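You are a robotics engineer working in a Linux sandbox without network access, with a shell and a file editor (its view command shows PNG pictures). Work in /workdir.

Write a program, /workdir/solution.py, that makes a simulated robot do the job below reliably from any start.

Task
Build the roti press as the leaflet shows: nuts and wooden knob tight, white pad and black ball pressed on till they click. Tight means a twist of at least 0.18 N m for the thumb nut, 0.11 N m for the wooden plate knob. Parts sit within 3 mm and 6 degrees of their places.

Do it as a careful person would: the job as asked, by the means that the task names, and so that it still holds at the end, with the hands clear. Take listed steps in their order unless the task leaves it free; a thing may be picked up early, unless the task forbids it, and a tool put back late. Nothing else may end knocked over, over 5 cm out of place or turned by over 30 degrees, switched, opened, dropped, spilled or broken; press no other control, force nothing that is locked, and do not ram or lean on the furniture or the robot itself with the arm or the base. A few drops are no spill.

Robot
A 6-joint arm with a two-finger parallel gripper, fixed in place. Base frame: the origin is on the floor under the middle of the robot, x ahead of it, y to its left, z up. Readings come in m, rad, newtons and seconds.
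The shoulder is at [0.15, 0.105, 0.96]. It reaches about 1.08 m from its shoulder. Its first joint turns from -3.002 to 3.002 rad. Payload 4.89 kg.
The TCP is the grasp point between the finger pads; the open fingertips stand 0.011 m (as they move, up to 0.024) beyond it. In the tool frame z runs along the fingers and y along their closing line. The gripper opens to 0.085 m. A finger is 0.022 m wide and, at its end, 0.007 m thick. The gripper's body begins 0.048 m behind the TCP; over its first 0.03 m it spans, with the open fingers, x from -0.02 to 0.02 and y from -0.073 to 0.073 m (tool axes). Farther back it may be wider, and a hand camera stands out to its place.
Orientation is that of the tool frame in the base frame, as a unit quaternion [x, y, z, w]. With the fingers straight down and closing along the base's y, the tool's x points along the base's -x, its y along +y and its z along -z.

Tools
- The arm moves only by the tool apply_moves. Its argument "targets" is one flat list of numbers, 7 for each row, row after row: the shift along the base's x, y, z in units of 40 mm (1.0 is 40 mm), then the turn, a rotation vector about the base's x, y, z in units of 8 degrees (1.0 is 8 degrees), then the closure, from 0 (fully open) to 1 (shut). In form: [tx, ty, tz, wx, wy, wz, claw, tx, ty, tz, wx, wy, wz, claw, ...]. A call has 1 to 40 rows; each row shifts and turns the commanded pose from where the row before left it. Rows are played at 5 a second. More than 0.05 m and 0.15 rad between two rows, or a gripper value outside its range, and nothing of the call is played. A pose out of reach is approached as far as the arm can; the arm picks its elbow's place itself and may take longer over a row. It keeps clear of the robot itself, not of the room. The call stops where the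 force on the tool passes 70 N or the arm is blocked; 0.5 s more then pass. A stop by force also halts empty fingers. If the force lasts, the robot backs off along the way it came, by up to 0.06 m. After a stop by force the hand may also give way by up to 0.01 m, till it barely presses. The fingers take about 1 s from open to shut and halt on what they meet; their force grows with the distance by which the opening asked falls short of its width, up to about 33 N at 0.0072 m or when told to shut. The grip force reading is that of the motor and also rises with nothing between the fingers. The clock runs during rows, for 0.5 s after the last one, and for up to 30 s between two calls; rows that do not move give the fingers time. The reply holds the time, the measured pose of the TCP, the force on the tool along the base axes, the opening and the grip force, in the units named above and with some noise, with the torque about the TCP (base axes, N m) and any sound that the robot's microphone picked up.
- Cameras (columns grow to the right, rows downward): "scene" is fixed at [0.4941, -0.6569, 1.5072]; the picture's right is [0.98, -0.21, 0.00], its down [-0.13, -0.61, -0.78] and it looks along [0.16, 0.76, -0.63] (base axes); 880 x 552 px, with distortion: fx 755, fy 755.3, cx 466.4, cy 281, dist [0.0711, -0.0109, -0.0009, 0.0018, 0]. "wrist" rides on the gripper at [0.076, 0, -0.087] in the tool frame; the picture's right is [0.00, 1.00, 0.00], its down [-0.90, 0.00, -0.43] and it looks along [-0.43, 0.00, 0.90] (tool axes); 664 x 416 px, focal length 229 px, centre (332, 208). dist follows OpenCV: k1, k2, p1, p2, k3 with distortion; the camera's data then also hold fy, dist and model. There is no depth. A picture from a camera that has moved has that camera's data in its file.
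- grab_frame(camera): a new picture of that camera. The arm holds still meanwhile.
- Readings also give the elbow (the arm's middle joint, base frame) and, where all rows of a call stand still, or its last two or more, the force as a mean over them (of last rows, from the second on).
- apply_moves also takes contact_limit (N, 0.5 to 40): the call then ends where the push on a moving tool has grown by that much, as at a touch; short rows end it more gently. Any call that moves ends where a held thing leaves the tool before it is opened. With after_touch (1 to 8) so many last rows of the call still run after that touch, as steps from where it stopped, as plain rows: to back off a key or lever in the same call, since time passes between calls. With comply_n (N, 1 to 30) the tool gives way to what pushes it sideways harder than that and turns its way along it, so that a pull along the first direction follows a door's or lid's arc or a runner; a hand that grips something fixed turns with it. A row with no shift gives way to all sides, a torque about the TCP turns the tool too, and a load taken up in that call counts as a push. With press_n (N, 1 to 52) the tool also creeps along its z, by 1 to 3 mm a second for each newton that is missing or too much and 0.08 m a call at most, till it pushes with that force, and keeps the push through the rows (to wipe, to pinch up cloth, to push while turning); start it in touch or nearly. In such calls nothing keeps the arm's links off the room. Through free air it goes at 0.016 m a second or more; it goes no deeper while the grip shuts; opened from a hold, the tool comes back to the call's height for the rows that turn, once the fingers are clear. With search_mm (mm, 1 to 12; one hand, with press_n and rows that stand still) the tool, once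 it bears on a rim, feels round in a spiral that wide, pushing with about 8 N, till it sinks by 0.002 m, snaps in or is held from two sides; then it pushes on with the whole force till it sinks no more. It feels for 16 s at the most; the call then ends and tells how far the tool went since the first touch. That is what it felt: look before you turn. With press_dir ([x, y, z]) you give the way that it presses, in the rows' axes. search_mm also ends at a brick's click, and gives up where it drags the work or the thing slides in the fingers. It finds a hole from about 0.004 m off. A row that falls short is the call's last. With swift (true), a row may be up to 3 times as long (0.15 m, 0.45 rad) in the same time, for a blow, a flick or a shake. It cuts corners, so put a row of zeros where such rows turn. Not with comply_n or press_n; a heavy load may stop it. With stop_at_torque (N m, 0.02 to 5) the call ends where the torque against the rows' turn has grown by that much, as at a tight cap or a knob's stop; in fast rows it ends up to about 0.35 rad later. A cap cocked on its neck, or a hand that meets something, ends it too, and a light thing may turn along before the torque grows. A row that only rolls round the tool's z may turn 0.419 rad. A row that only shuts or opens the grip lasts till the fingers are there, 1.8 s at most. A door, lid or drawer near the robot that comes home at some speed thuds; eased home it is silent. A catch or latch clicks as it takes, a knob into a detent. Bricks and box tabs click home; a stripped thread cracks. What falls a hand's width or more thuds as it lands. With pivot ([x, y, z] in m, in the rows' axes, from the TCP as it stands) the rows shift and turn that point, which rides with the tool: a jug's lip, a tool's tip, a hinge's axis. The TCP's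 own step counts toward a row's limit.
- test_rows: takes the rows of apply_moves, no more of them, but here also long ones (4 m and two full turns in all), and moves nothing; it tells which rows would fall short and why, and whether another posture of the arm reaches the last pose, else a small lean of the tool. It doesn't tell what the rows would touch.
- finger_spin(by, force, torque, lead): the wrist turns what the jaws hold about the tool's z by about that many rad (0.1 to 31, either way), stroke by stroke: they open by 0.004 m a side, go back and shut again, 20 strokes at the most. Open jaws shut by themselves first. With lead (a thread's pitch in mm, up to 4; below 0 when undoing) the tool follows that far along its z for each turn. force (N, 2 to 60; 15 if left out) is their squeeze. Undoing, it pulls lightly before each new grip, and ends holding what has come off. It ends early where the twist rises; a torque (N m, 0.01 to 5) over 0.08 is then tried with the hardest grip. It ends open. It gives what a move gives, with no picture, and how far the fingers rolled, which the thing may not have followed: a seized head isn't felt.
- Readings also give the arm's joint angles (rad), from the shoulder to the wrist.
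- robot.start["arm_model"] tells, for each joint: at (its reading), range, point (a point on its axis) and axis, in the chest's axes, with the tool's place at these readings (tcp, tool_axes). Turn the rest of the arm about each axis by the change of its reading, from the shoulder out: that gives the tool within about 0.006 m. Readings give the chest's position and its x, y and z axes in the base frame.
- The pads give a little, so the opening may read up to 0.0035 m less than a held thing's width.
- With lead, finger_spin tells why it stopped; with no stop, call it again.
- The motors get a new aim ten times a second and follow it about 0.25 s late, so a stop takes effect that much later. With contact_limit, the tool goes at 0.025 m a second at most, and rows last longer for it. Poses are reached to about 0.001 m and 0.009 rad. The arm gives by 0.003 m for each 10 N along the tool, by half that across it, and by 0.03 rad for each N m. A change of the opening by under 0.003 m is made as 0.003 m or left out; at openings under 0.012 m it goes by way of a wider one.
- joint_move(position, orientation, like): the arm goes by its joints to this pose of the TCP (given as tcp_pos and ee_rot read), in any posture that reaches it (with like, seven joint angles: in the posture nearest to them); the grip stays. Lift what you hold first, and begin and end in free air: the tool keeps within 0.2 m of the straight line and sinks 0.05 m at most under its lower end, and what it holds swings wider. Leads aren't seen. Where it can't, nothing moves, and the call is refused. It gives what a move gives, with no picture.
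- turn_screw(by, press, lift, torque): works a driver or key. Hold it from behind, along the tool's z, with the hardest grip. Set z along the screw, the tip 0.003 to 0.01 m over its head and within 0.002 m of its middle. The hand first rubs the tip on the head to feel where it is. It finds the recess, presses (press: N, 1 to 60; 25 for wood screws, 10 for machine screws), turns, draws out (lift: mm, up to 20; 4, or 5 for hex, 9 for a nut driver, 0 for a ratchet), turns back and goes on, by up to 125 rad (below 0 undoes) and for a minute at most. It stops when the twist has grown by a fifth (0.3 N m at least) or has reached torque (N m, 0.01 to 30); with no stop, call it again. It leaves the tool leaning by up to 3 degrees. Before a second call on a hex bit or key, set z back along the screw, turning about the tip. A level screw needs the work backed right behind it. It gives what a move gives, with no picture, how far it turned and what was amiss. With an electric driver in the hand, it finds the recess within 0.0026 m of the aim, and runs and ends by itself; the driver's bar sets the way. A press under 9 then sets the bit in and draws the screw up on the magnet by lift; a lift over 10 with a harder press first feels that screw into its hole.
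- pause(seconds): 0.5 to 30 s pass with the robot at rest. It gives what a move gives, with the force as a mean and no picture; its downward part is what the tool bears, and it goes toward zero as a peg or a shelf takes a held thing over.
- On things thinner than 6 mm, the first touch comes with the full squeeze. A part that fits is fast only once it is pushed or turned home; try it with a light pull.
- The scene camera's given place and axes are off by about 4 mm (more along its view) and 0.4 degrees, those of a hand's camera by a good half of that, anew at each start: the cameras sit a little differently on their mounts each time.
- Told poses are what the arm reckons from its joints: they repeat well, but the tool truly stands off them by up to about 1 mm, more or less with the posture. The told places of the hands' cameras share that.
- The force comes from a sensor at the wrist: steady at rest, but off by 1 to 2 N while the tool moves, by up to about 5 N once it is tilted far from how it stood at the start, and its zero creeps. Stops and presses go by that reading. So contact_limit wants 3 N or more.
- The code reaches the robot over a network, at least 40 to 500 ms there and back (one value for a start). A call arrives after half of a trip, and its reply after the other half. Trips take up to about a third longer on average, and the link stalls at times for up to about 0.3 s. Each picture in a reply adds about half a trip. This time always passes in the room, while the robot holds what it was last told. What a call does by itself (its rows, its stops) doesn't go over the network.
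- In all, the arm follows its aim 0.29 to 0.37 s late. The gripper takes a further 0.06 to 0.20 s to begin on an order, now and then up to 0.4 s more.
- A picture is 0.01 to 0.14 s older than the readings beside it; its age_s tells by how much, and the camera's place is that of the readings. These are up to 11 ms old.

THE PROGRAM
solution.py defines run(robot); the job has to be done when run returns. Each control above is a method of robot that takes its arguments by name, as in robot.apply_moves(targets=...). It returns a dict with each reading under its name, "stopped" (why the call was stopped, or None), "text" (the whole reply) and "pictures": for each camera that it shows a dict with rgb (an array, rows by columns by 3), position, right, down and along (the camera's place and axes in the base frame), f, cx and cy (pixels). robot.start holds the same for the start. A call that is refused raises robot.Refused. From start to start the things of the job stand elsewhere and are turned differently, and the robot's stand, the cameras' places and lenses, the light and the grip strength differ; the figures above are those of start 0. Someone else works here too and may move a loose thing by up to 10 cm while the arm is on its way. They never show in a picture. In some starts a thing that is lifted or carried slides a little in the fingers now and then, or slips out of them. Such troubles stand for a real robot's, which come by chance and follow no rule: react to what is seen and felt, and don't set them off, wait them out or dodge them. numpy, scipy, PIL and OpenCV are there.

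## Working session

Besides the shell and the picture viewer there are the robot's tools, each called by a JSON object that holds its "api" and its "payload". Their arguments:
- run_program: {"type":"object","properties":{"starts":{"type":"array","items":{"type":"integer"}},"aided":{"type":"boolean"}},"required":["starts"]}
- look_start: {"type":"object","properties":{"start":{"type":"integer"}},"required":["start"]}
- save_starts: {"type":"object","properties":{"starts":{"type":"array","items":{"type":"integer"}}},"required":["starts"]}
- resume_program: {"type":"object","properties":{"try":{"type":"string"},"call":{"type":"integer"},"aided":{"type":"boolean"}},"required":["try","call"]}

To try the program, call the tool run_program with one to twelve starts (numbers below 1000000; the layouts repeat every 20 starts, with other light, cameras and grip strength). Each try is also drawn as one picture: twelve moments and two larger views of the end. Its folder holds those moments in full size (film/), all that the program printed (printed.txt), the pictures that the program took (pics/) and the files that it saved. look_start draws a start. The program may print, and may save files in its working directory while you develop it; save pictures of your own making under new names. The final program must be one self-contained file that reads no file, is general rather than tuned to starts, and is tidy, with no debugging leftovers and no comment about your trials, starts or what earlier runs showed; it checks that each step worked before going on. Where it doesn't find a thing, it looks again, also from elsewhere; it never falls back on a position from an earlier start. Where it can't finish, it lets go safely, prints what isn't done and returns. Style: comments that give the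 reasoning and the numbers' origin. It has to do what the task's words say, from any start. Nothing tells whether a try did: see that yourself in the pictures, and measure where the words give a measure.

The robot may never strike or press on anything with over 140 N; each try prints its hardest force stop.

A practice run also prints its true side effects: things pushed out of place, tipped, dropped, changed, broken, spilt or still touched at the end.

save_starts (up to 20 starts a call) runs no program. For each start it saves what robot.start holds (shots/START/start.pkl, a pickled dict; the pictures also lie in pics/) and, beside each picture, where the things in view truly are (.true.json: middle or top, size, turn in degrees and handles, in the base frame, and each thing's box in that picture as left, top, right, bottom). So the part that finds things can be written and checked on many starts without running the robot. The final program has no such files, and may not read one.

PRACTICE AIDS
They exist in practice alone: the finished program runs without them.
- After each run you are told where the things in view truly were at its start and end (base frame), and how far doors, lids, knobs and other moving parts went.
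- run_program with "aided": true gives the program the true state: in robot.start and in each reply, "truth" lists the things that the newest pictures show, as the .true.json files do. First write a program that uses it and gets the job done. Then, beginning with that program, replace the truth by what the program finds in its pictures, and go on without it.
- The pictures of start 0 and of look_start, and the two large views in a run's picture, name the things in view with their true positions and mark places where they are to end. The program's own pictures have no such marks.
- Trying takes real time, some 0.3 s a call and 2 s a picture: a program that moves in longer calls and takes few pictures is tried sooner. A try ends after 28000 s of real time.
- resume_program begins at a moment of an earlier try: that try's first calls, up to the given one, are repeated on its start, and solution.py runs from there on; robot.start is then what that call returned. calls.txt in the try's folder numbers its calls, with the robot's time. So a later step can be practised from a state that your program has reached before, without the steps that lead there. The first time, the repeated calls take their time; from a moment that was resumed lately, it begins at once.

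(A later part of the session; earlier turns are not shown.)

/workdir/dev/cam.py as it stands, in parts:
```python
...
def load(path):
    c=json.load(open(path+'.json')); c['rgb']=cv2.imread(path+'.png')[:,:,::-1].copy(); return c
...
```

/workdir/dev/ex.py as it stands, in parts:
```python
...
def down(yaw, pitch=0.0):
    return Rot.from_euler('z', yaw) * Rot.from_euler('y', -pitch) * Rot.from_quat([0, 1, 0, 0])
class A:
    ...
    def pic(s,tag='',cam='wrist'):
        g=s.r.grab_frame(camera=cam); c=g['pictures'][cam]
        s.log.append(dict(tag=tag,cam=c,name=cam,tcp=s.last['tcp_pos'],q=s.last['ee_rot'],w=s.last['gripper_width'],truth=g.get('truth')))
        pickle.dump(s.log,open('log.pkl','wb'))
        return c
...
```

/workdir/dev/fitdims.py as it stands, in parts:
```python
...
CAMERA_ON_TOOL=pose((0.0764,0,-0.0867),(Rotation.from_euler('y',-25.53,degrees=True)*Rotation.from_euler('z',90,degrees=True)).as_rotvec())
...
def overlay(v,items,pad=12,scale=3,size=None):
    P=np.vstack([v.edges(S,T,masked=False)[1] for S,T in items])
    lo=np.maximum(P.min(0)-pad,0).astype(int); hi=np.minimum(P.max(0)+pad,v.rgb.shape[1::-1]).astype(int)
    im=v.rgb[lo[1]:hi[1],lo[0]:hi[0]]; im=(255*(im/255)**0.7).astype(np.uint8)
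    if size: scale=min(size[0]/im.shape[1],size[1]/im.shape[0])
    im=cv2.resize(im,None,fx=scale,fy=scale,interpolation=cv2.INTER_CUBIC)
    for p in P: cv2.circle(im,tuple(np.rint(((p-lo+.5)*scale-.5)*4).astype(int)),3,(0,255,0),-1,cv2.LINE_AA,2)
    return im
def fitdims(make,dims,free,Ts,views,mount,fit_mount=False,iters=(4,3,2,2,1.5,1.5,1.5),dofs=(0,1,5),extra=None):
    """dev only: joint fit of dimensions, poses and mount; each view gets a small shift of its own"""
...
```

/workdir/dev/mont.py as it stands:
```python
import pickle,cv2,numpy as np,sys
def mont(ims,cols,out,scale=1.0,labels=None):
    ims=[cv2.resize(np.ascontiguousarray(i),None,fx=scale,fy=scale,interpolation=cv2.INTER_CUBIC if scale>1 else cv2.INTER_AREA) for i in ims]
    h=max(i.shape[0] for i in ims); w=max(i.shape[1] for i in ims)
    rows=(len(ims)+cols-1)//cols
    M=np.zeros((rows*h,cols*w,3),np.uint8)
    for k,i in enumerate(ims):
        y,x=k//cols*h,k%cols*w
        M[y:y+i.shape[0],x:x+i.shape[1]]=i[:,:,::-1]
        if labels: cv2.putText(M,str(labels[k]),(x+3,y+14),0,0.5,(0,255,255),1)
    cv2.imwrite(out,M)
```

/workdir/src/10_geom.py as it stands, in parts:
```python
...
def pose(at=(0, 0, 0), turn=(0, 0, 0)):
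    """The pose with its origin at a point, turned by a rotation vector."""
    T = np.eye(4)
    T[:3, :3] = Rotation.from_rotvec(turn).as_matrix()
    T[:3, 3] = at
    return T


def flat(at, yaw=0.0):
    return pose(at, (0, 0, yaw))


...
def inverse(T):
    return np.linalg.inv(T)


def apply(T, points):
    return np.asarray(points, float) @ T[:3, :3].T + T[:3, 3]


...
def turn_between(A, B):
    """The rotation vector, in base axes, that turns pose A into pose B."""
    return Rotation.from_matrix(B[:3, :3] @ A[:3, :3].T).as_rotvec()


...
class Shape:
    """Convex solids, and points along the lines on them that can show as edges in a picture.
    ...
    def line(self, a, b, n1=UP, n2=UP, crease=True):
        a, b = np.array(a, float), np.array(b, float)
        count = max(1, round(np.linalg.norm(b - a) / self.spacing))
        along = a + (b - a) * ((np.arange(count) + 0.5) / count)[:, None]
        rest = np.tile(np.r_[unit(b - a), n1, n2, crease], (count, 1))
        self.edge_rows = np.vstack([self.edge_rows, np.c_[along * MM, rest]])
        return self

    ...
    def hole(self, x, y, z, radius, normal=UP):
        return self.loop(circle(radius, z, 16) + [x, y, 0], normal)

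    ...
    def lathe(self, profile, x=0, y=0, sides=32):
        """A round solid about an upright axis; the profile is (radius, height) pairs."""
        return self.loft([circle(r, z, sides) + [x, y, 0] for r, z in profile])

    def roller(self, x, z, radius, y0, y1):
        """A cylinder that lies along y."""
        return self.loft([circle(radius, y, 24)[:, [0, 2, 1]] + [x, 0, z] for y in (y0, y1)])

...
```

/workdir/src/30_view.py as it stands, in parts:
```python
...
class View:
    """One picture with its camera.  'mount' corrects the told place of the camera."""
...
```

View /workdir/v/a.png

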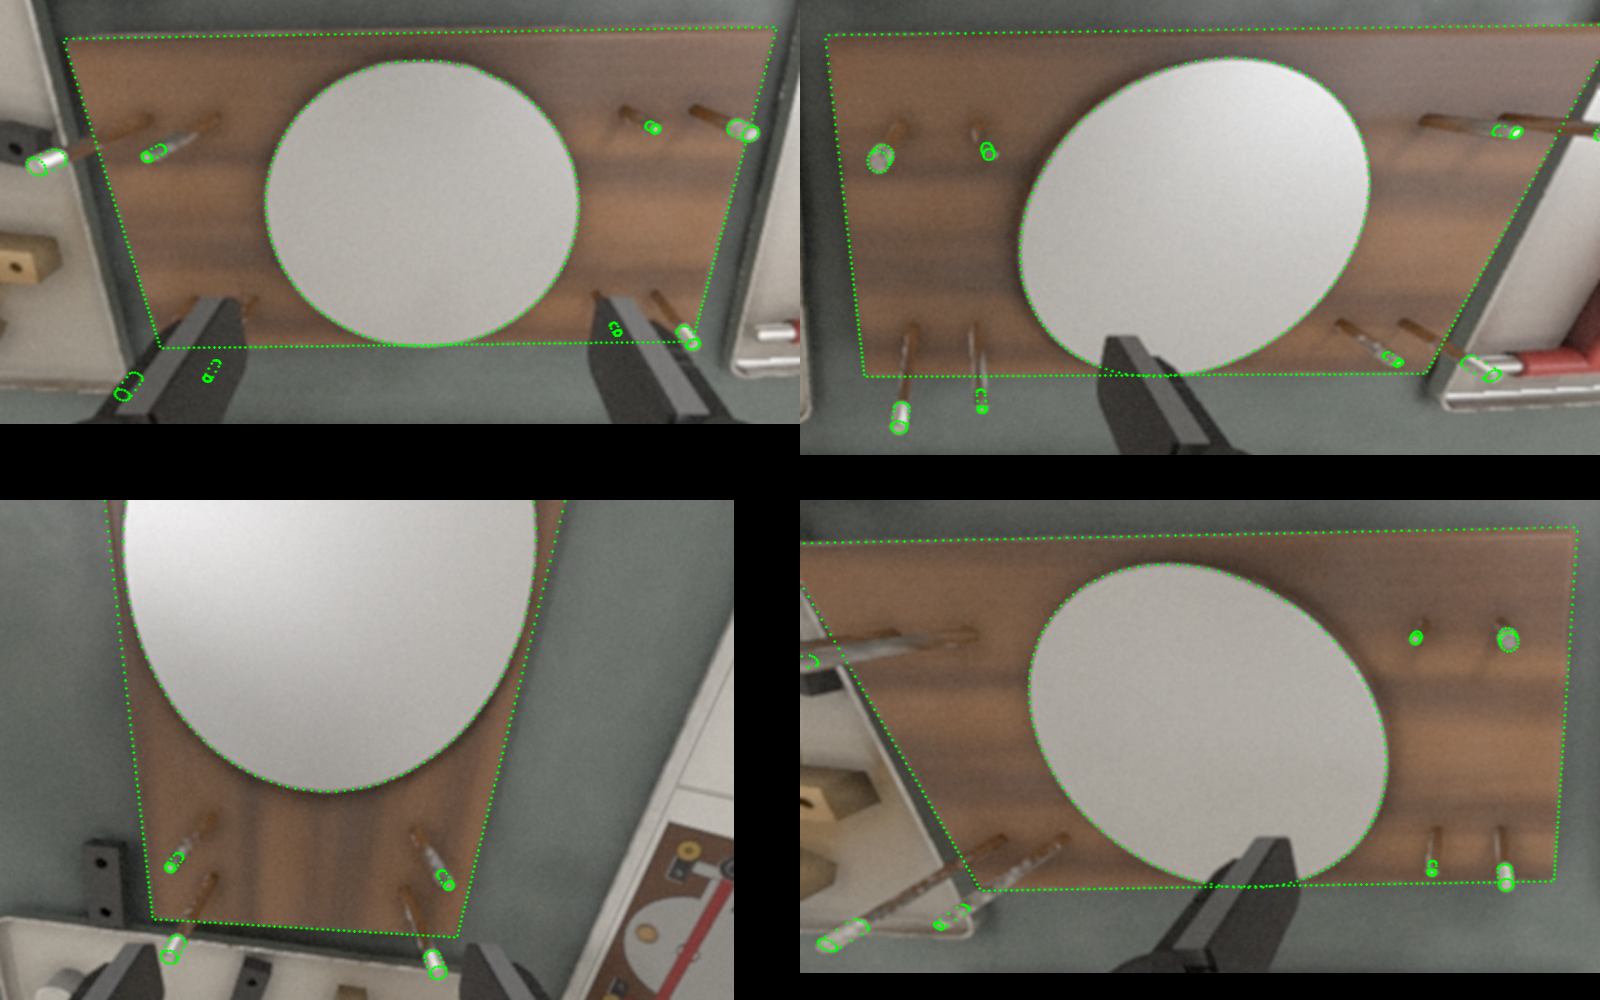

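```bash
cd /workdir; cat > dev/m2.py <<'EOF'
exec(open('/workdir/dev/fitdims.py').read())
for s in range(0,20,2):
    l=pickle.load(open(f'shots/{s}/start.pkl','rb')); v=View(l['pictures']['wrist']); X=inverse(pose(l['tcp_pos'],Rotation.from_quat(l['ee_rot']).as_rotvec()))@v.told; print(s,X[:3,3]*1e3,np.degrees(turn_between(X,CAMERA_ON_TOOL)))
L=pickle.load(open('runs/003_start4/log.pkl','rb')); m=np.load('dev/mount4.npy')
V=[View(l['cam'],m,l['w']) if l['name']=='wrist' else None for l in L]
out=[]
def plate(d):
    S=Shape(3)
    S.lathe([(d['r'],0),(d['r'],d['h'])],0,0,64)
    S.box(d['a0'],d['a1'],-d['w'],d['w'],d['h'],d['top']); S.box(d['b0'],d['b1'],-d['w'],d['w'],d['h'],d['top'])
    S.box(-106,d['t1'],-d['tw'],d['tw'],2,d['th'])
    S.roller(d['ax'],d['az'],d['br'],-d['by'],d['by']); S.roller(d['ax'],d['az'],d['ar'],-d['ay'],d['ay'])
    S.lathe([(d['pr'],d['h']),(d['pr'],d['ph'])],0,0,16); S.lathe([(d['sr'],d['h']),(d['sr'],d['sh'])],d['sx'],d['sy'],16)
    return S
d=dict(r=75,h=8,a0=20,a1=60,w=6,top=27,b0=-102,b1=-20,t1=-70,tw=15,th=14,ax=-110,az=12,br=8,by=39,ar=5,ay=60,pr=4,ph=17,sr=3,sh=16,sx=0,sy=-50)
T=flat([0.169,0.5096,0.743],-131*DEG)@pose((0.0215,0,0))
vs=V[21:26]+V[30:34]+V[26:28]
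d,Ts,_=fitdims(plate,d,[],[T],vs,m,iters=(6,5,4,3))
d,Ts,_=fitdims(plate,d,[k for k in d],Ts,vs,m,iters=(4,4,3,3,2,2,2,1.5,1.5))
out+=[overlay(V[i],[(plate(d),Ts[0])],size=(800,500)) for i in (21,25,31)]
def lever(d):
    S=Shape(3)
    S.box(d['end'],106,-d['w'],d['w'],0,d['h'])
    S.roller(110,d['az'],d['br'],-d['by'],d['by']); S.roller(110,d['az'],d['ar'],-d['ay'],d['ay'])
    S.lathe([(d['pr'],d['h']),(d['pr'],d['ph'])],d['px'],0,16)
    return S
d=dict(end=-135,w=7,h=16,az=8,br=8,by=39,ar=5,ay=60,pr=4,ph=26,px=-124)
T=flat([0.277,0.4826,0.743],49*DEG)@pose((0.0085,0,0))
vs=V[21:34]
d,Ts,_=fitdims(lever,d,[],[T],vs,m,iters=(6,5,4,3))
d,Ts,_=fitdims(lever,d,[k for k in d],Ts,vs,m,iters=(4,4,3,3,2,2,2,1.5,1.5))
out+=[overlay(V[i],[(lever(d),Ts[0])],size=(800,500)) for i in (28,)]
mont(out,2,'v/a.png')
EOF
python3 dev/m2.py
```

```text
0 [ 74.8  -0.5 -87. ] [-0.065  0.002  0.09 ]
2 [ 76.3   1.3 -86.7] [-0.018 -0.044 -0.016]
4 [ 76.126  -0.8   -86.952] [ 0.058 -0.064  0.007]
6 [ 76.278   0.695 -87.048] [-0.011 -0.106  0.049]
8 [ 76.126  -0.9   -86.852] [ 0.062 -0.081  0.017]
10 [ 75.672  -0.903 -86.953] [ 0.007 -0.068  0.03 ]
12 [ 75.725  -0.8   -87.352] [-0.007 -0.081 -0.002]
14 [ 74.8  -1.1 -86.9] [ 0.004 -0.062 -0.111]
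16 [ 74.926  -0.2   -87.15 ] [ 0.001 -0.005 -0.153]
18 [ 75.      0.726 -87.002] [ 0.03   0.033 -0.055]
rms 0.762 shift [0.092 0.087 0.074] {}
   [155.201 494.063 743.   ] -130.46 0.0
rms 0.385 shift [0.049 0.052 0.03 ] {'r': 74.84, 'h': 7.7, 'a0': 18.31, 'a1': 60.9, 'w': 5.92, 'top': 27.83, 'b0': -99.55, 'b1': -18.71, 't1': -68.6, 'tw': 15.43, 'th': 13.22, 'ax': -109.94, 'az': 10.07, 'br': 7.88, 'by': 37.5, 'ar': 4.86, 'ay': 59.09, 'pr': 2.84, 'ph': 17.74, 'sr': 2.24, 'sh': 17.85, 'sx': -0.06, 'sy': -50.57}
   [155.424 494.002 743.   ] -130.49 0.0
rms 0.806 shift [0.059 0.101 0.053] {}
   [284.321 490.799 743.   ] 49.5 0.0
rms 0.403 shift [0.061 0.05  0.03 ] {'end': -133.93, 'w': 6.49, 'h': 15.88, 'az': 9.7, 'br': 7.42, 'by': 38.08, 'ar': 4.89, 'ay': 59.03, 'pr': 3.65, 'ph': 25.87, 'px': -121.88}
   [283.429 489.751 743.   ] 49.49 0.0
```

View /workdir/v/a.png

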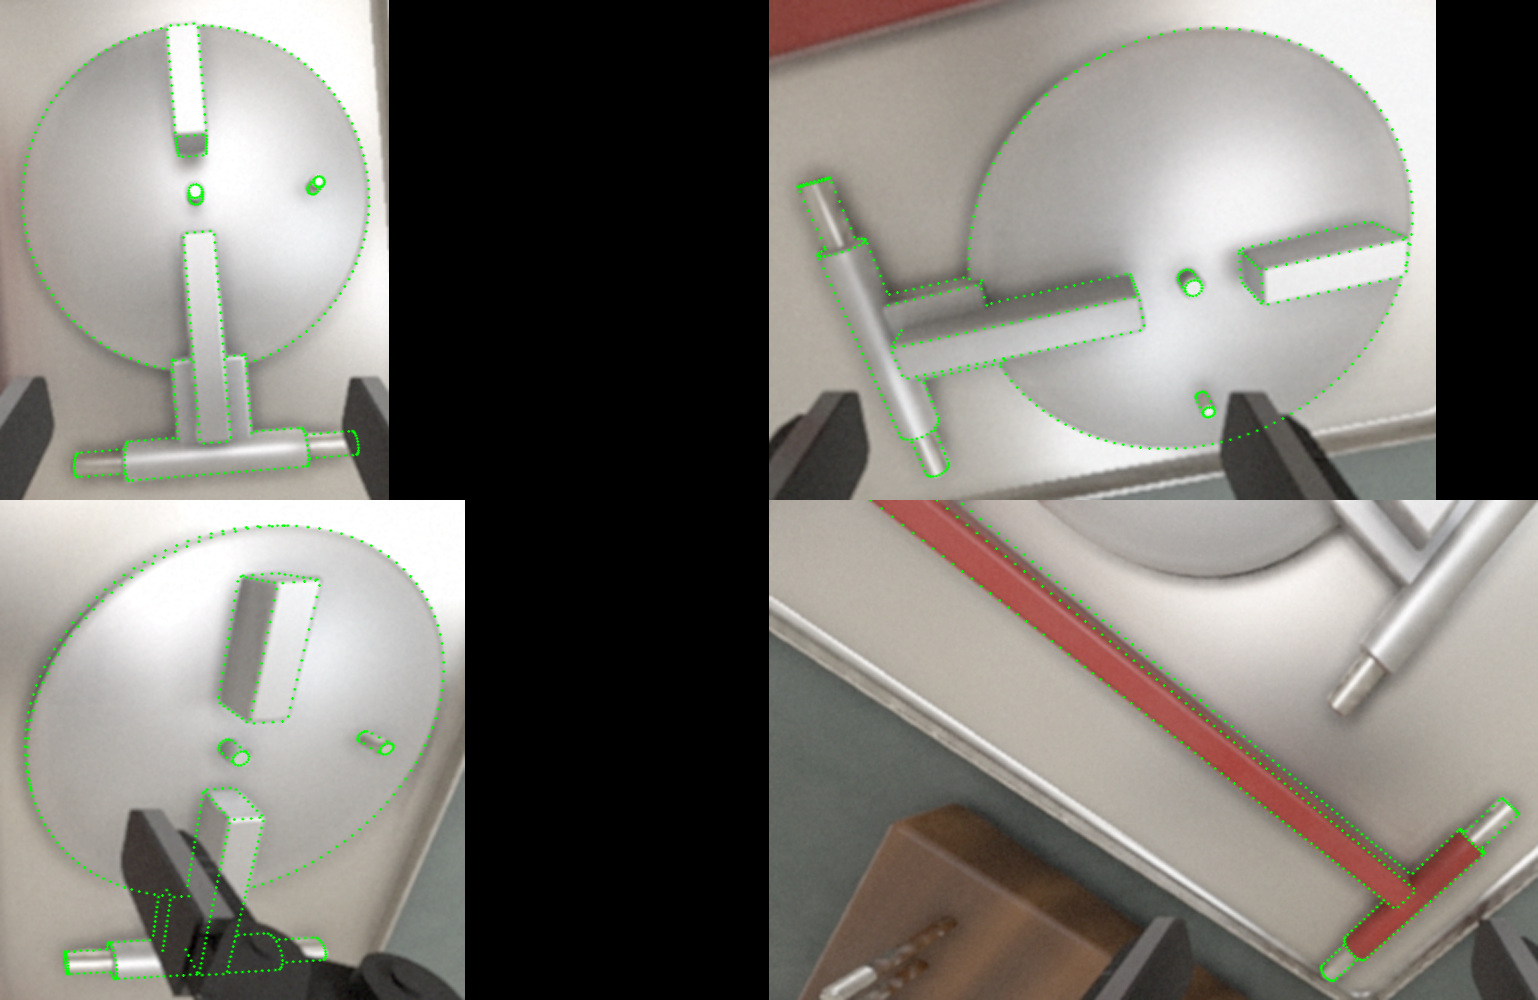

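```bash
cd /workdir; cat > dev/m3.py <<'EOF'
exec(open('/workdir/dev/fitdims.py').read())
L=pickle.load(open('runs/003_start4/log.pkl','rb')); m=np.load('dev/mount4.npy')
V=[View(l['cam'],m,l['w']) if l['name']=='wrist' else None for l in L]
out=[]; off=np.array([-0.001,-0.0013,0])
def block(d):
    S=Shape(2); a,b,h,g=d['a'],d['b'],d['h'],d['g']
    S.box(-a,-g,-b,b,0,h).box(g,a,-b,b,0,h).box(-a,a,-b,b,0,h-d['gd'])
    S.hole(d['hx'],0,h,d['hr']).hole(-d['hx'],0,h,d['hr']); return S
def cap(d):
    S=Shape(2); a,b,h=d['a'],d['b'],d['h']
    S.box(-a,a,-b,b,0,h); S.hole(d['hx'],0,h,d['hr']).hole(-d['hx'],0,h,d['hr']); return S
def go(make,d,P,vs,show,dofs=(0,1,5)):
    Ts=[flat(np.array([x,y,0.743])+off,a*DEG) for x,y,a in P]
    d,Ts,_=fitdims(make,d,[],Ts,vs,m,iters=(5,4,3),dofs=dofs)
    d,Ts,_=fitdims(make,d,list(d),Ts,vs,m,dofs=dofs)
    out.extend(overlay(V[i],[(make(d),Ts[0])],size=(300,300)) for i in show)
go(block,dict(a=26,b=10,h=21,g=5,gd=5,hx=16,hr=3.5),[(.675,.18,-52),(.726,.121,-50)],V[34:38]+V[11:16],(34,36,37))
go(block,dict(a=26,b=10,h=49,g=5,gd=5,hx=16,hr=3.5),[(.743,.177,-81)],V[34:38]+V[11:16],(35,36,37))
go(cap,dict(a=26,b=10,h=13,hx=16,hr=3.5),[(.633,.039,-48),(.679,.08,-52),(.615,.145,-60)],V[34:47],(44,46))
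go(lambda d:Shape(2).lathe([(d['r'],0),(d['r'],d['h'])]).hole(0,0,d['h'],d['hr']),dict(r=13,h=15,hr=3),[(.684,-.019,0),(.731,.021,0),(.777,.062,0)],V[34:47],(44,46),(0,1))
go(lambda d:Shape(2).lathe([(d['r'],0),(d['r'],d['h']-d['c']),(d['r1'],d['h'])]),dict(r=12,h=21,c=1.5,r1=10.5),[(.535,.057,0)],V[38:44],(39,43),(0,1))
go(lambda d:Shape(2).lathe([(d['rs'],0),(d['rs'],d['h0'])]).lathe([(d['r'],d['h0']),(d['r'],d['h1']),(d['r1'],d['h'])]),dict(rs=9,h0=14,r=14,h1=24,r1=11,h=28),[(.5889,-.0025,0)],V[38:44],(39,42,43),(0,1))
def ball(d):
    a=np.radians([-55,-35,-12,12,35,55,72]); return Shape(2).lathe([(d['rs'],0),(d['rs'],12)]).lathe(list(zip(d['r']*np.cos(a),d['zc']+d['rz']*np.sin(a))))
go(ball,dict(rs=9,r=16,zc=22,rz=16),[(.640,-.0625,0)],V[38:44],(39,42,43),(0,1))
mont(out,6,'v/a.png')
EOF
python3 dev/m3.py
```

```text
rms 0.513 shift [0.175 0.165 0.05 ] {}
   [674.782 178.797 743.   ] -51.57 0.0
   [726.459 119.623 743.   ] -49.59 0.0
rms 0.318 shift [0.139 0.133 0.043] {'a': 26.03, 'b': 9.97, 'h': 21.0, 'g': 5.39, 'gd': -0.07, 'hx': 16.11, 'hr': 3.33}
   [674.709 178.712 743.   ] -51.63 0.0
   [726.392 119.652 743.   ] -49.63 0.0
rms 0.49 shift [0.116 0.111 0.06 ] {}
   [743.919 176.409 743.   ] -81.4 0.0
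rms 0.335 shift [0.065 0.078 0.03 ] {'a': 25.97, 'b': 9.74, 'h': 49.0, 'g': 5.35, 'gd': -0.46, 'hx': 16.16, 'hr': 3.31}
   [743.554 176.378 743.   ] -81.27 0.0
rms 0.587 shift [0.186 0.255 0.103] {}
   [632.338  38.407 743.   ] -47.92 0.0
   [679.363  79.525 743.   ] -51.76 0.0
   [614.392 144.464 743.   ] -60.0 0.0
rms 0.463 shift [0.128 0.142 0.062] {'a': 25.77, 'b': 9.8, 'h': 13.0, 'hx': 16.25, 'hr': 3.41}
   [632.361  38.464 743.   ] -47.96 0.0
   [679.275  79.495 743.   ] -51.62 0.0
   [614.361 144.546 743.   ] -60.05 0.0
rms 0.649 shift [0.053 0.086 0.038] {}
   [683.837 -20.604 743.   ] 0.0 0.0
   [730.744  20.312 743.   ] 0.0 0.0
   [777.435  61.283 743.   ] 0.0 0.0
rms 0.403 shift [0.011 0.015 0.01 ] {'r': 12.85, 'h': 16.18, 'hr': 2.84}
   [683.488 -20.399 743.   ] 0.0 0.0
   [730.207  20.49  743.   ] 0.0 0.0
   [776.86   61.268 743.   ] 0.0 0.0
rms 0.784 shift [0.042 0.049 0.028] {}
   [533.935  56.79  743.   ] 0.0 0.0
rms 0.326 shift [0.005 0.014 0.009] {'r': 11.55, 'h': 21.01, 'c': 0.89, 'r1': 12.1}
   [534.172  56.279 743.   ] 0.0 0.0
rms 0.958 shift [0.028 0.045 0.019] {}
   [586.558  -1.485 743.   ] 0.0 0.0
rms 0.472 shift [0.01  0.006 0.006] {'rs': 8.4, 'h0': 16.19, 'r': 14.0, 'h1': 24.0, 'r1': 11.0, 'h': 28.0}
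   [585.741  -2.177 743.   ] 0.0 0.0
rms 0.636 shift [0.021 0.016 0.016] {}
   [637.075 -61.247 743.   ] 0.0 0.0
rms 0.419 shift [0.011 0.011 0.008] {'rs': 9.14, 'r': 15.62, 'zc': 21.67, 'rz': 15.99}
   [637.214 -61.275 743.   ] 0.0 0.0
```

View /workdir/v/a.png

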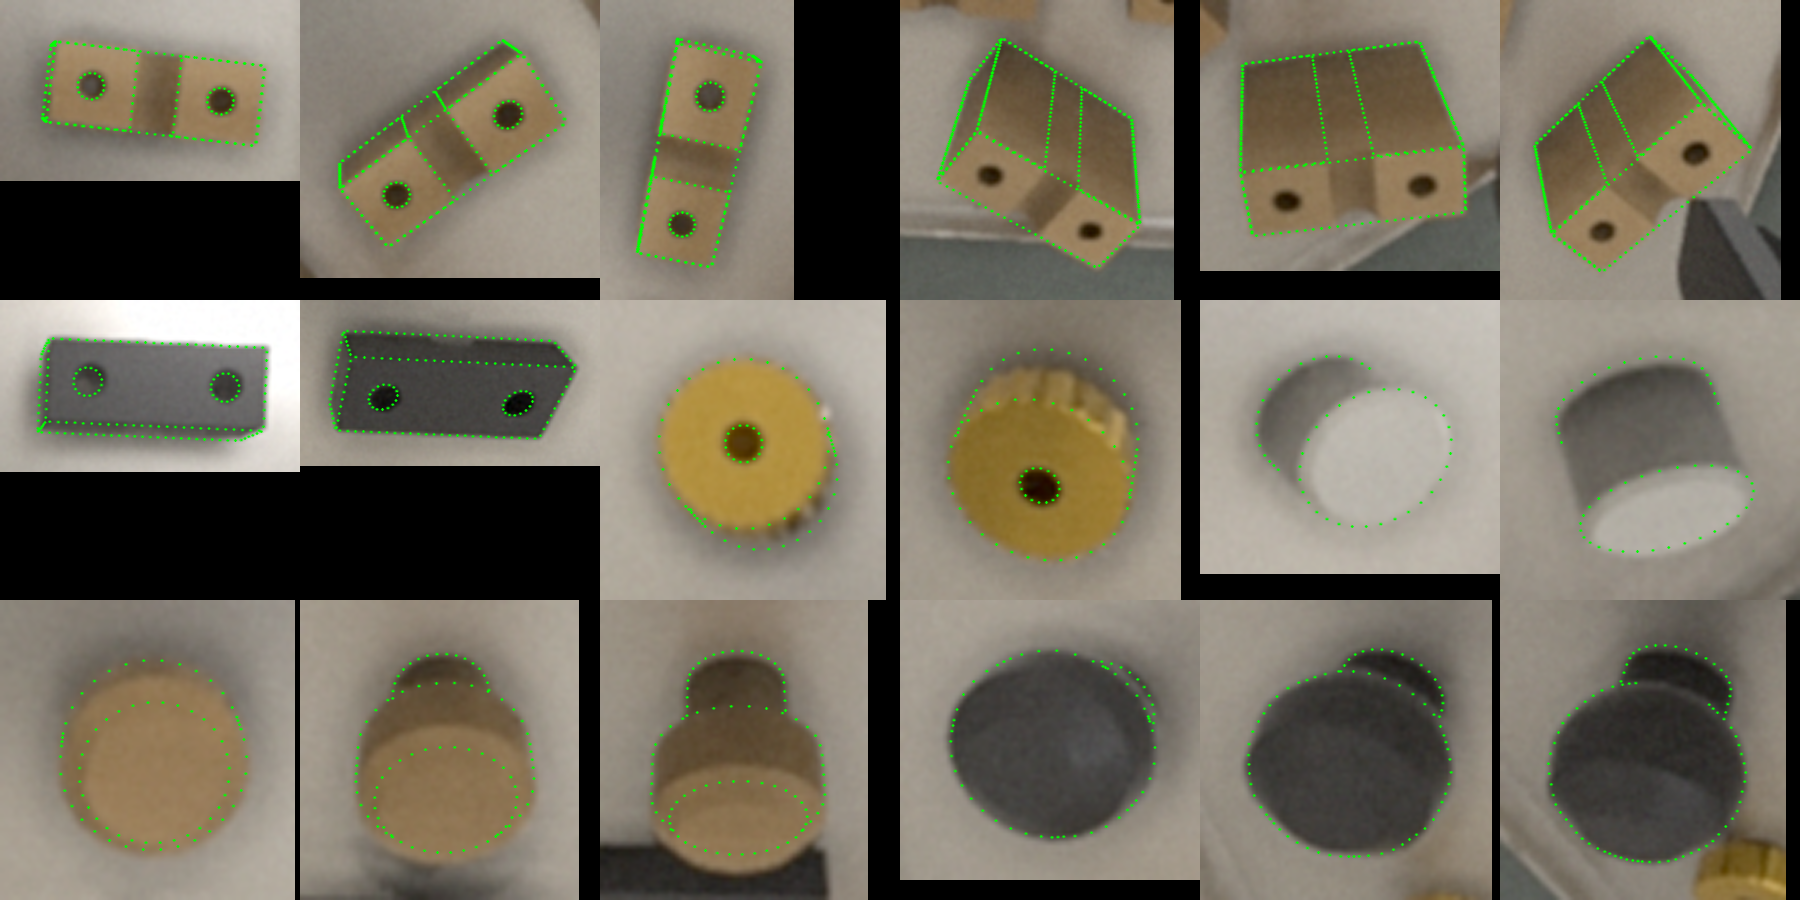

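```bash
cd /workdir; cat > dev/m4.py <<'EOF'
src=open('/workdir/dev/m3.py').read().split("go(block,dict(a=26,b=10,h=21")[0]; exec(src)
def block(d):
    S=Shape(2); a,b,h,g=d['a'],d['b'],d['h'],d['g']
    S.box(-a,a,-b,b,0,h).line((g,-b,h),(g,b,h)).line((-g,-b,h),(-g,b,h))
    S.hole(d['hx'],0,h,d['hr']).hole(-d['hx'],0,h,d['hr']); return S
go(block,dict(a=26,b=10,h=21.1,g=5,hx=16,hr=3.3),[(.675,.18,-52),(.726,.121,-50)],V[34:38]+V[11:16],(36,))
go(block,dict(a=26,b=10,h=49.1,g=5,hx=16,hr=3.3),[(.743,.177,-81)],V[34:38]+V[11:16],(36,))
go(cap,dict(a=26,b=10,h=13.1,hx=16,hr=3.3),[(.633,.039,-48),(.679,.08,-52),(.615,.145,-60)],V[34:47],(46,))
go(lambda d:Shape(2).lathe([(d['r'],d['h0']),(d['r'],d['h'])]).hole(0,0,d['h'],d['hr']),dict(r=13,h0=4.2,h=15.4,hr=3),[(.684,-.019,0),(.731,.021,0),(.777,.062,0)],V[34:47],(43,46),(0,1))
go(lambda d:Shape(2).lathe([(d['r'],0),(d['r'],d['h'])]),dict(r=12,h=21.2),[(.535,.057,0)],V[38:44],(43,),(0,1))
go(lambda d:Shape(2).lathe([(d['rs'],0),(d['rs'],d['h0'])]).lathe([(d['r'],d['h0']),(d['r'],d['h1']),(d['r1'],d['h'])]),dict(rs=8.5,h0=14.1,r=14,h1=26.2,r1=9.9,h=30.5),[(.5867,-.0009,0)],V[38:44],(39,42,43),(0,1))
def ball(d):
    return Shape(2).lathe([(d['rs'],0),(d['rs'],12)]).lathe([(d['r0'],d['z0']),(d['r'],d['z1']),(d['r'],d['z2']),(d['r3'],d['z3'])])
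go(ball,dict(rs=9,r0=9,z0=10.1,r=16,z1=17.2,z2=27.4,r3=9,z3=35.6),[(.6382,-.060,0)],V[38:44],(39,42,43),(0,1))
mont(out,6,'v/a.png')
g=lambda a:(255*(a/255.)**0.5).astype(np.uint8)
cv2.imwrite('v/b.png',cv2.resize(g(L[43]['cam']['rgb'][140:290,180:490,::-1])[::-1,::-1],None,fx=5,fy=5,interpolation=cv2.INTER_CUBIC))
a=cv2.imread('v/a.png');b=cv2.imread('v/b.png'); cv2.imwrite('v/a.png',np.vstack([a[:,:1800],np.pad(b,((0,0),(0,a.shape[1]-b.shape[1]),(0,0)))[150:]]))
EOF
python3 dev/m4.py | grep -v "^  " | grep -v "{}"
```

```text
rms 0.301 shift [0.054 0.076 0.02 ] {'a': 25.93, 'b': 9.89, 'h': 21.94, 'g': 5.34, 'hx': 16.04, 'hr': 3.32}
rms 0.324 shift [0.04  0.065 0.02 ] {'a': 25.9, 'b': 9.79, 'h': 49.84, 'g': 5.34, 'hx': 16.07, 'hr': 3.3}
rms 0.333 shift [0.046 0.044 0.027] {'a': 25.63, 'b': 9.66, 'h': 14.35, 'hx': 16.01, 'hr': 3.44}
rms 0.361 shift [0.011 0.017 0.015] {'r': 12.92, 'h0': 7.35, 'h': 16.14, 'hr': 2.84}
rms 0.377 shift [0.007 0.01  0.005] {'r': 11.93, 'h': 20.92}
rms 0.279 shift [0.009 0.016 0.012] {'rs': 8.08, 'h0': 16.49, 'r': 13.96, 'h1': 27.5, 'r1': 10.01, 'h': 32.11}
rms 0.359 shift [0.012 0.008 0.015] {'rs': 8.93, 'r0': 11.0, 'z0': 9.86, 'r': 14.58, 'z1': 17.0, 'z2': 28.84, 'r3': 8.0, 'z3': 35.5}
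```

View /workdir/v/a.png

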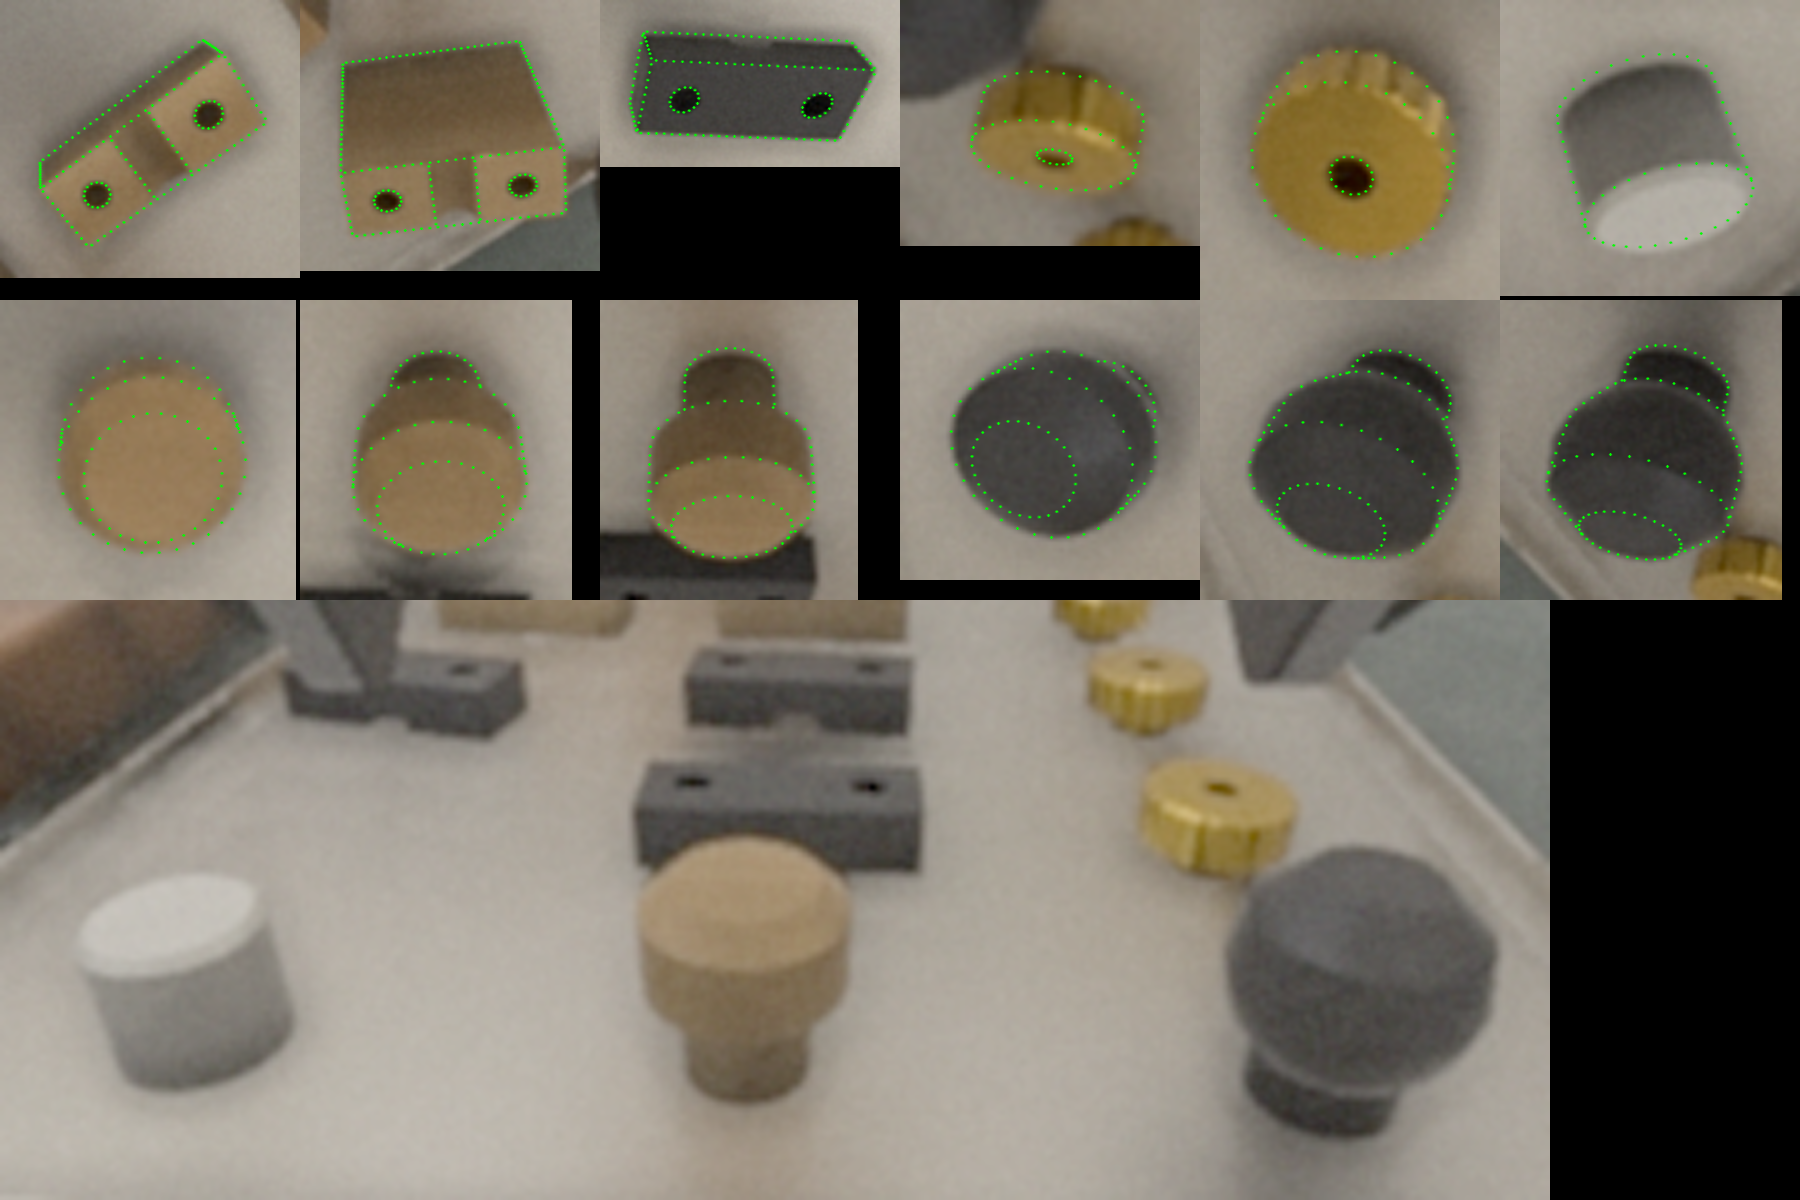

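```bash
cd /workdir; cat > solution.py <<'EOF'
import sys; sys.path.insert(0,'/workdir/dev')
from ex import *
def run(robot):
    a=A(robot)
    def rel(d,n=1,still=0,w=(0,0,0),**kw):
        a.last=robot.apply_moves(targets=[float(x) for x in (list(np.array(d)/n/40)+list(np.array(w)/n/8)+[a.claw])*n+([0]*6+[a.claw])*still],**kw); sh('rel %s %s'%(d,w))
    def sh(t): print(t,a.last['t'],np.round(np.array(a.last['tcp_pos'])*1e3,1),a.last['ee_rot'],a.last['contact_force'],a.last['stopped'])
    def pause(t): a.last=robot.pause(seconds=t); sh('pause')
    def cam():
        c=a.pic(); R=Rot.from_quat(a.last['ee_rot']); p=np.array(a.last['tcp_pos'])
        print('   cam in tool',np.round(R.inv().apply(c['position']-p)*1e3,1),'base off',np.round((c['position']-p-R.apply([0.076,0,-0.087]))*1e3,1),c['along'])
    a.go([0.5,0.2,0.95],down(0.0)); pause(0.5); pause(0.5); pause(1); cam()
    rel((0,0,0)); rel((0,0,0))
    for d in ((.3,0,0),(.3,0,0),(.3,0,0),(-.3,0,0),(-.3,0,0),(0,.5,0),(0,.5,0),(0,-.5,0),(0,0,-.5),(0,0,-.5),(0,0,.5),(2,2,2)): rel(d)
    rel((0,0,-40)); pause(0.5); rel((0,0,40),still=2); pause(0.5); rel((100,0,0),3); rel((-100,0,0),3);pause(0.5); pause(0.5)
    for k in range(3):
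        rel((0,0,0),8,2,(0,0,60)); pause(0.5); cam()
    rel((0,0,0),24,2,(0,0,-180)); pause(0.5); cam()
    rel((200,-200,-60),8,2); pause(0.5); cam()
    rel((-500,400,0),18,2); pause(0.5); cam()
EOF
```

```text
(no output)
```

{"api": "run_program", "payload": {"starts": [4]}}

```text
start 4: the program ran to its end; ended at 59 s after 45 calls; force stops 0; side effects: none; picture: runs/004_start4/film.png
truly, at the start (base frame, m): roti press base middle [0.482, 0.326, 0.792], turned -44.0 degrees; upper press plate middle [0.17, 0.511, 0.757], turned -131.0 degrees; press lever middle [0.278, 0.484, 0.757], turned 49.0 degrees; low bearing block middle [0.675, 0.18, 0.754], turned -52.0 degrees; bearing cap middle [0.505, 0.138, 0.746], turned 132.0 degrees; low bearing block middle [0.726, 0.121, 0.754], turned -50.0 degrees; bearing cap middle [0.633, 0.039, 0.75], turned -48.0 degrees; tall bearing block middle [0.872, 0.256, 0.764], turned 35.0 degrees; bearing cap middle [0.615, 0.145, 0.75], turned -60.0 degrees; tall bearing block middle [0.743, 0.177, 0.768], turned -81.0 degrees; bearing cap middle [0.679, 0.08, 0.75], turned -52.0 degrees; thumb nut middle [0.684, -0.019, 0.751], turned 131.0 degrees; thumb nut middle [0.731, 0.021, 0.751], turned 131.0 degrees; thumb nut middle [0.777, 0.062, 0.751], turned 131.0 degrees; thumb nut middle [0.832, 0.083, 0.751], turned -151.0 degrees; pressure pad middle [0.535, 0.057, 0.754], turned 131.0 degrees
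truly, at the end (base frame, m): roti press base middle [0.482, 0.326, 0.792], turned -44.0 degrees; upper press plate middle [0.17, 0.511, 0.757], turned -131.0 degrees; press lever middle [0.278, 0.484, 0.757], turned 49.0 degrees; low bearing block middle [0.675, 0.18, 0.754], turned -52.0 degrees; bearing cap middle [0.505, 0.138, 0.746], turned 132.0 degrees; low bearing block middle [0.726, 0.121, 0.754], turned -50.0 degrees; bearing cap middle [0.633, 0.039, 0.75], turned -48.0 degrees; tall bearing block middle [0.872, 0.256, 0.764], turned 35.0 degrees; bearing cap middle [0.615, 0.145, 0.75], turned -60.0 degrees; tall bearing block middle [0.743, 0.177, 0.768], turned -81.0 degrees; bearing cap middle [0.679, 0.08, 0.75], turned -52.0 degrees; thumb nut middle [0.684, -0.019, 0.751], turned 131.0 degrees; thumb nut middle [0.731, 0.021, 0.751], turned 131.0 degrees; thumb nut middle [0.777, 0.062, 0.751], turned 131.0 degrees; thumb nut middle [0.832, 0.083, 0.751], turned -151.0 degrees; pressure pad middle [0.535, 0.057, 0.754], turned 131.0 degrees
8, 0.6] None
rel (0, 0, 0.5) (0, 0, 0) 19.6 [499.5 200.6 949.2] [0.0, 1.0, 0.001, 0.0] [-0.3, -0.6, 0.5] None
rel (2, 2, 2) (0, 0, 0) 20.6 [502.2 201.9 951.6] [0.0, 1.0, 0.0, 0.0] [0.0, -0.4, 0.3] None
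rel (0, 0, -40) (0, 0, 0) 21.6 [502.2 202.2 911.4] [0.0, 1.0, 0.0, 0.0] [-0.1, -0.6, 0.3] None
pause 22.7 [502.1 202.4 910.9] [0.0, 1.0, 0.001, 0.0] [-0.2, -0.3, 0.6] None
rel (0, 0, 40) (0, 0, 0) 24.1 [502.2 202.3 950.9] [0.0, 1.0, 0.0, 0.0] [-0.2, 0.3, -0.1] None
pause 25.2 [502.2 202.3 950.9] [0.0, 1.0, 0.001, 0.0] [-0.2, 0.0, -0.1] None
rel (100, 0, 0) (0, 0, 0) 26.6 [602.  202.2 950.9] [0.0, 1.0, 0.0, -0.001] [-0.6, -0.3, 0.0] None
rel (-100, 0, 0) (0, 0, 0) 27.9 [501.4 202.6 951. ] [0.0, 1.0, 0.001, 0.002] [0.0, -0.2, 0.0] None
pause 29.0 [501.6 202.6 951.1] [0.0, 1.0, 0.001, 0.0] [0.2, 0.0, 0.1] None
pause 30.1 [501.6 202.6 951.1] [0.0, 1.0, 0.001, 0.0] [-0.1, -0.2, 0.2] None
rel (0, 0, 0) (0, 0, 60) 32.9 [501.7 202.6 951.1] [-0.501, 0.866, 0.001, 0.0] [0.5, -0.3, 0.6] None
pause 34.0 [501.7 202.6 951.1] [-0.501, 0.866, 0.001, 0.0] [0.4, -0.3, 0.2] None
   cam in tool [ 76.7   0.1 -87.1] base off [-0.4 -0.6  0.1] [ 0.2145  0.3755 -0.9016]
rel (0, 0, 0) (0, 0, 60) 36.9 [501.7 202.6 951.1] [0.866, -0.501, -0.001, 0.0] [0.5, 0.0, 0.0] None
pause 38.0 [501.7 202.6 951.1] [0.866, -0.501, -0.001, 0.0] [0.4, -0.1, 0.0] None
   cam in tool [ 76.1   0.8 -87. ] base off [-0.6 -0.5  0. ] [-0.2156  0.3749 -0.9017]
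rel (0, 0, 0) (0, 0, 60) 41.0 [501.7 202.7 951.1] [1.0, -0.001, -0.001, 0.001] [0.2, -0.3, 0.2] None
pause 42.1 [501.8 202.7 951.2] [1.0, -0.001, -0.001, 0.001] [0.2, -0.5, 0.1] None
   cam in tool [ 75.3   0.8 -87. ] base off [-0.7 -0.8  0.1] [-0.4311 -0.     -0.9023]
rel (0, 0, 0) (0, 0, -180) 48.2 [501.8 202.5 951.2] [0.0, 1.0, 0.001, 0.001] [0.1, -0.4, 0.1] None
pause 49.3 [501.8 202.5 951.2] [0.0, 1.0, 0.001, 0.001] [0.2, -0.1, 0.1] None
   cam in tool [ 76.1  -0.7 -87.2] base off [-0.1 -0.7  0.2] [ 0.4326  0.002  -0.9016]
rel (200, -200, -60) (0, 0, 0) 52.2 [702.    2.  890.8] [0.0, 1.0, 0.001, 0.001] [-0.5, 0.3, 0.2] None
pause 53.3 [702.    2.1 890.9] [0.0, 1.0, 0.001, 0.002] [-0.4, 0.2, -0.1] None
   cam in tool [ 76.1  -0.7 -87.1] base off [-0.1 -0.7  0.1] [ 0.4331  0.0022 -0.9013]
rel (-500, 400, 0) (0, 0, 0) 58.2 [201.  401.8 891.5] [0.0, 1.0, 0.001, 0.001] [0.3, -0.2, 0.2] None
pause 59.3 [201.2 401.7 891.5] [0.0, 1.0, 0.001, 0.001] [0.3, -0.4, 0.1] None
   cam in tool [ 76.1  -0.6 -86.9] base off [-0.1 -0.6 -0.1] [ 0.4321  0.0019 -0.9019]
```

```bash
cd /workdir; head -22 runs/004_start4/printed.txt | cut -c1-130
```

```text
go [0.5  0.2  0.95] t 2.8 p [0.4996, 0.1999, 0.9492] q [0.0, 1.0, -0.001, 0.0] F [-0.2, -0.8, 0.5] T [0.13, -0.03, 0.01] w 0.0853 
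pause 3.9 [499.8 199.6 949.4] [0.0, 1.0, 0.001, 0.0] [-0.1, -0.7, 0.3] None
pause 5.0 [499.8 199.6 949.3] [0.0, 1.0, 0.001, 0.0] [0.0, -0.9, 0.3] None
pause 6.6 [499.8 199.6 949.3] [0.0, 1.0, 0.001, 0.0] [-0.2, -0.8, 0.4] None
   cam in tool [ 76.3  -0.8 -86.9] base off [-0.3 -0.8 -0.1] [ 0.4308  0.0011 -0.9024]
rel (0, 0, 0) (0, 0, 0) 7.7 [499.8 199.6 949.3] [0.0, 1.0, 0.001, 0.0] [0.0, -0.7, 0.3] None
rel (0, 0, 0) (0, 0, 0) 8.7 [499.8 199.6 949.3] [0.0, 1.0, 0.001, 0.0] [-0.1, -0.4, 0.3] None
rel (0.3, 0, 0) (0, 0, 0) 9.7 [499.8 199.6 949.3] [0.0, 1.0, 0.001, 0.0] [-0.2, -0.6, 0.2] None
rel (0.3, 0, 0) (0, 0, 0) 10.7 [499.8 199.6 949.3] [0.0, 1.0, 0.001, 0.0] [-0.3, -0.7, 0.3] None
rel (0.3, 0, 0) (0, 0, 0) 11.7 [499.8 199.6 949.3] [0.0, 1.0, 0.001, 0.0] [-0.1, -0.6, 0.1] None
rel (-0.3, 0, 0) (0, 0, 0) 12.6 [499.8 199.6 949.3] [0.0, 1.0, 0.001, 0.0] [-0.1, -0.8, 0.4] None
rel (-0.3, 0, 0) (0, 0, 0) 13.6 [499.8 199.6 949.3] [0.0, 1.0, 0.001, 0.0] [-0.2, -0.7, 0.4] None
rel (0, 0.5, 0) (0, 0, 0) 14.7 [499.8 199.6 949.3] [0.0, 1.0, 0.001, 0.0] [-0.1, -0.8, 0.5] None
rel (0, 0.5, 0) (0, 0, 0) 15.7 [499.3 200.5 949.3] [0.0, 1.0, 0.0, 0.0] [-0.2, -0.6, 0.4] None
rel (0, -0.5, 0) (0, 0, 0) 16.6 [499.3 200.4 949.3] [0.0, 1.0, 0.001, 0.0] [-0.1, -0.5, 0.3] None
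rel (0, 0, -0.5) (0, 0, 0) 17.6 [499.3 200.4 949.3] [0.0, 1.0, 0.001, 0.0] [0.0, -0.7, 0.4] None
rel (0, 0, -0.5) (0, 0, 0) 18.6 [499.5 200.5 948.2] [0.0, 1.0, 0.001, 0.0] [-0.4, -0.8, 0.6] None
rel (0, 0, 0.5) (0, 0, 0) 19.6 [499.5 200.6 949.2] [0.0, 1.0, 0.001, 0.0] [-0.3, -0.6, 0.5] None
rel (2, 2, 2) (0, 0, 0) 20.6 [502.2 201.9 951.6] [0.0, 1.0, 0.0, 0.0] [0.0, -0.4, 0.3] None
rel (0, 0, -40) (0, 0, 0) 21.6 [502.2 202.2 911.4] [0.0, 1.0, 0.0, 0.0] [-0.1, -0.6, 0.3] None
pause 22.7 [502.1 202.4 910.9] [0.0, 1.0, 0.001, 0.0] [-0.2, -0.3, 0.6] None
rel (0, 0, 40) (0, 0, 0) 24.1 [502.2 202.3 950.9] [0.0, 1.0, 0.0, 0.0] [-0.2, 0.3, -0.1] None
```

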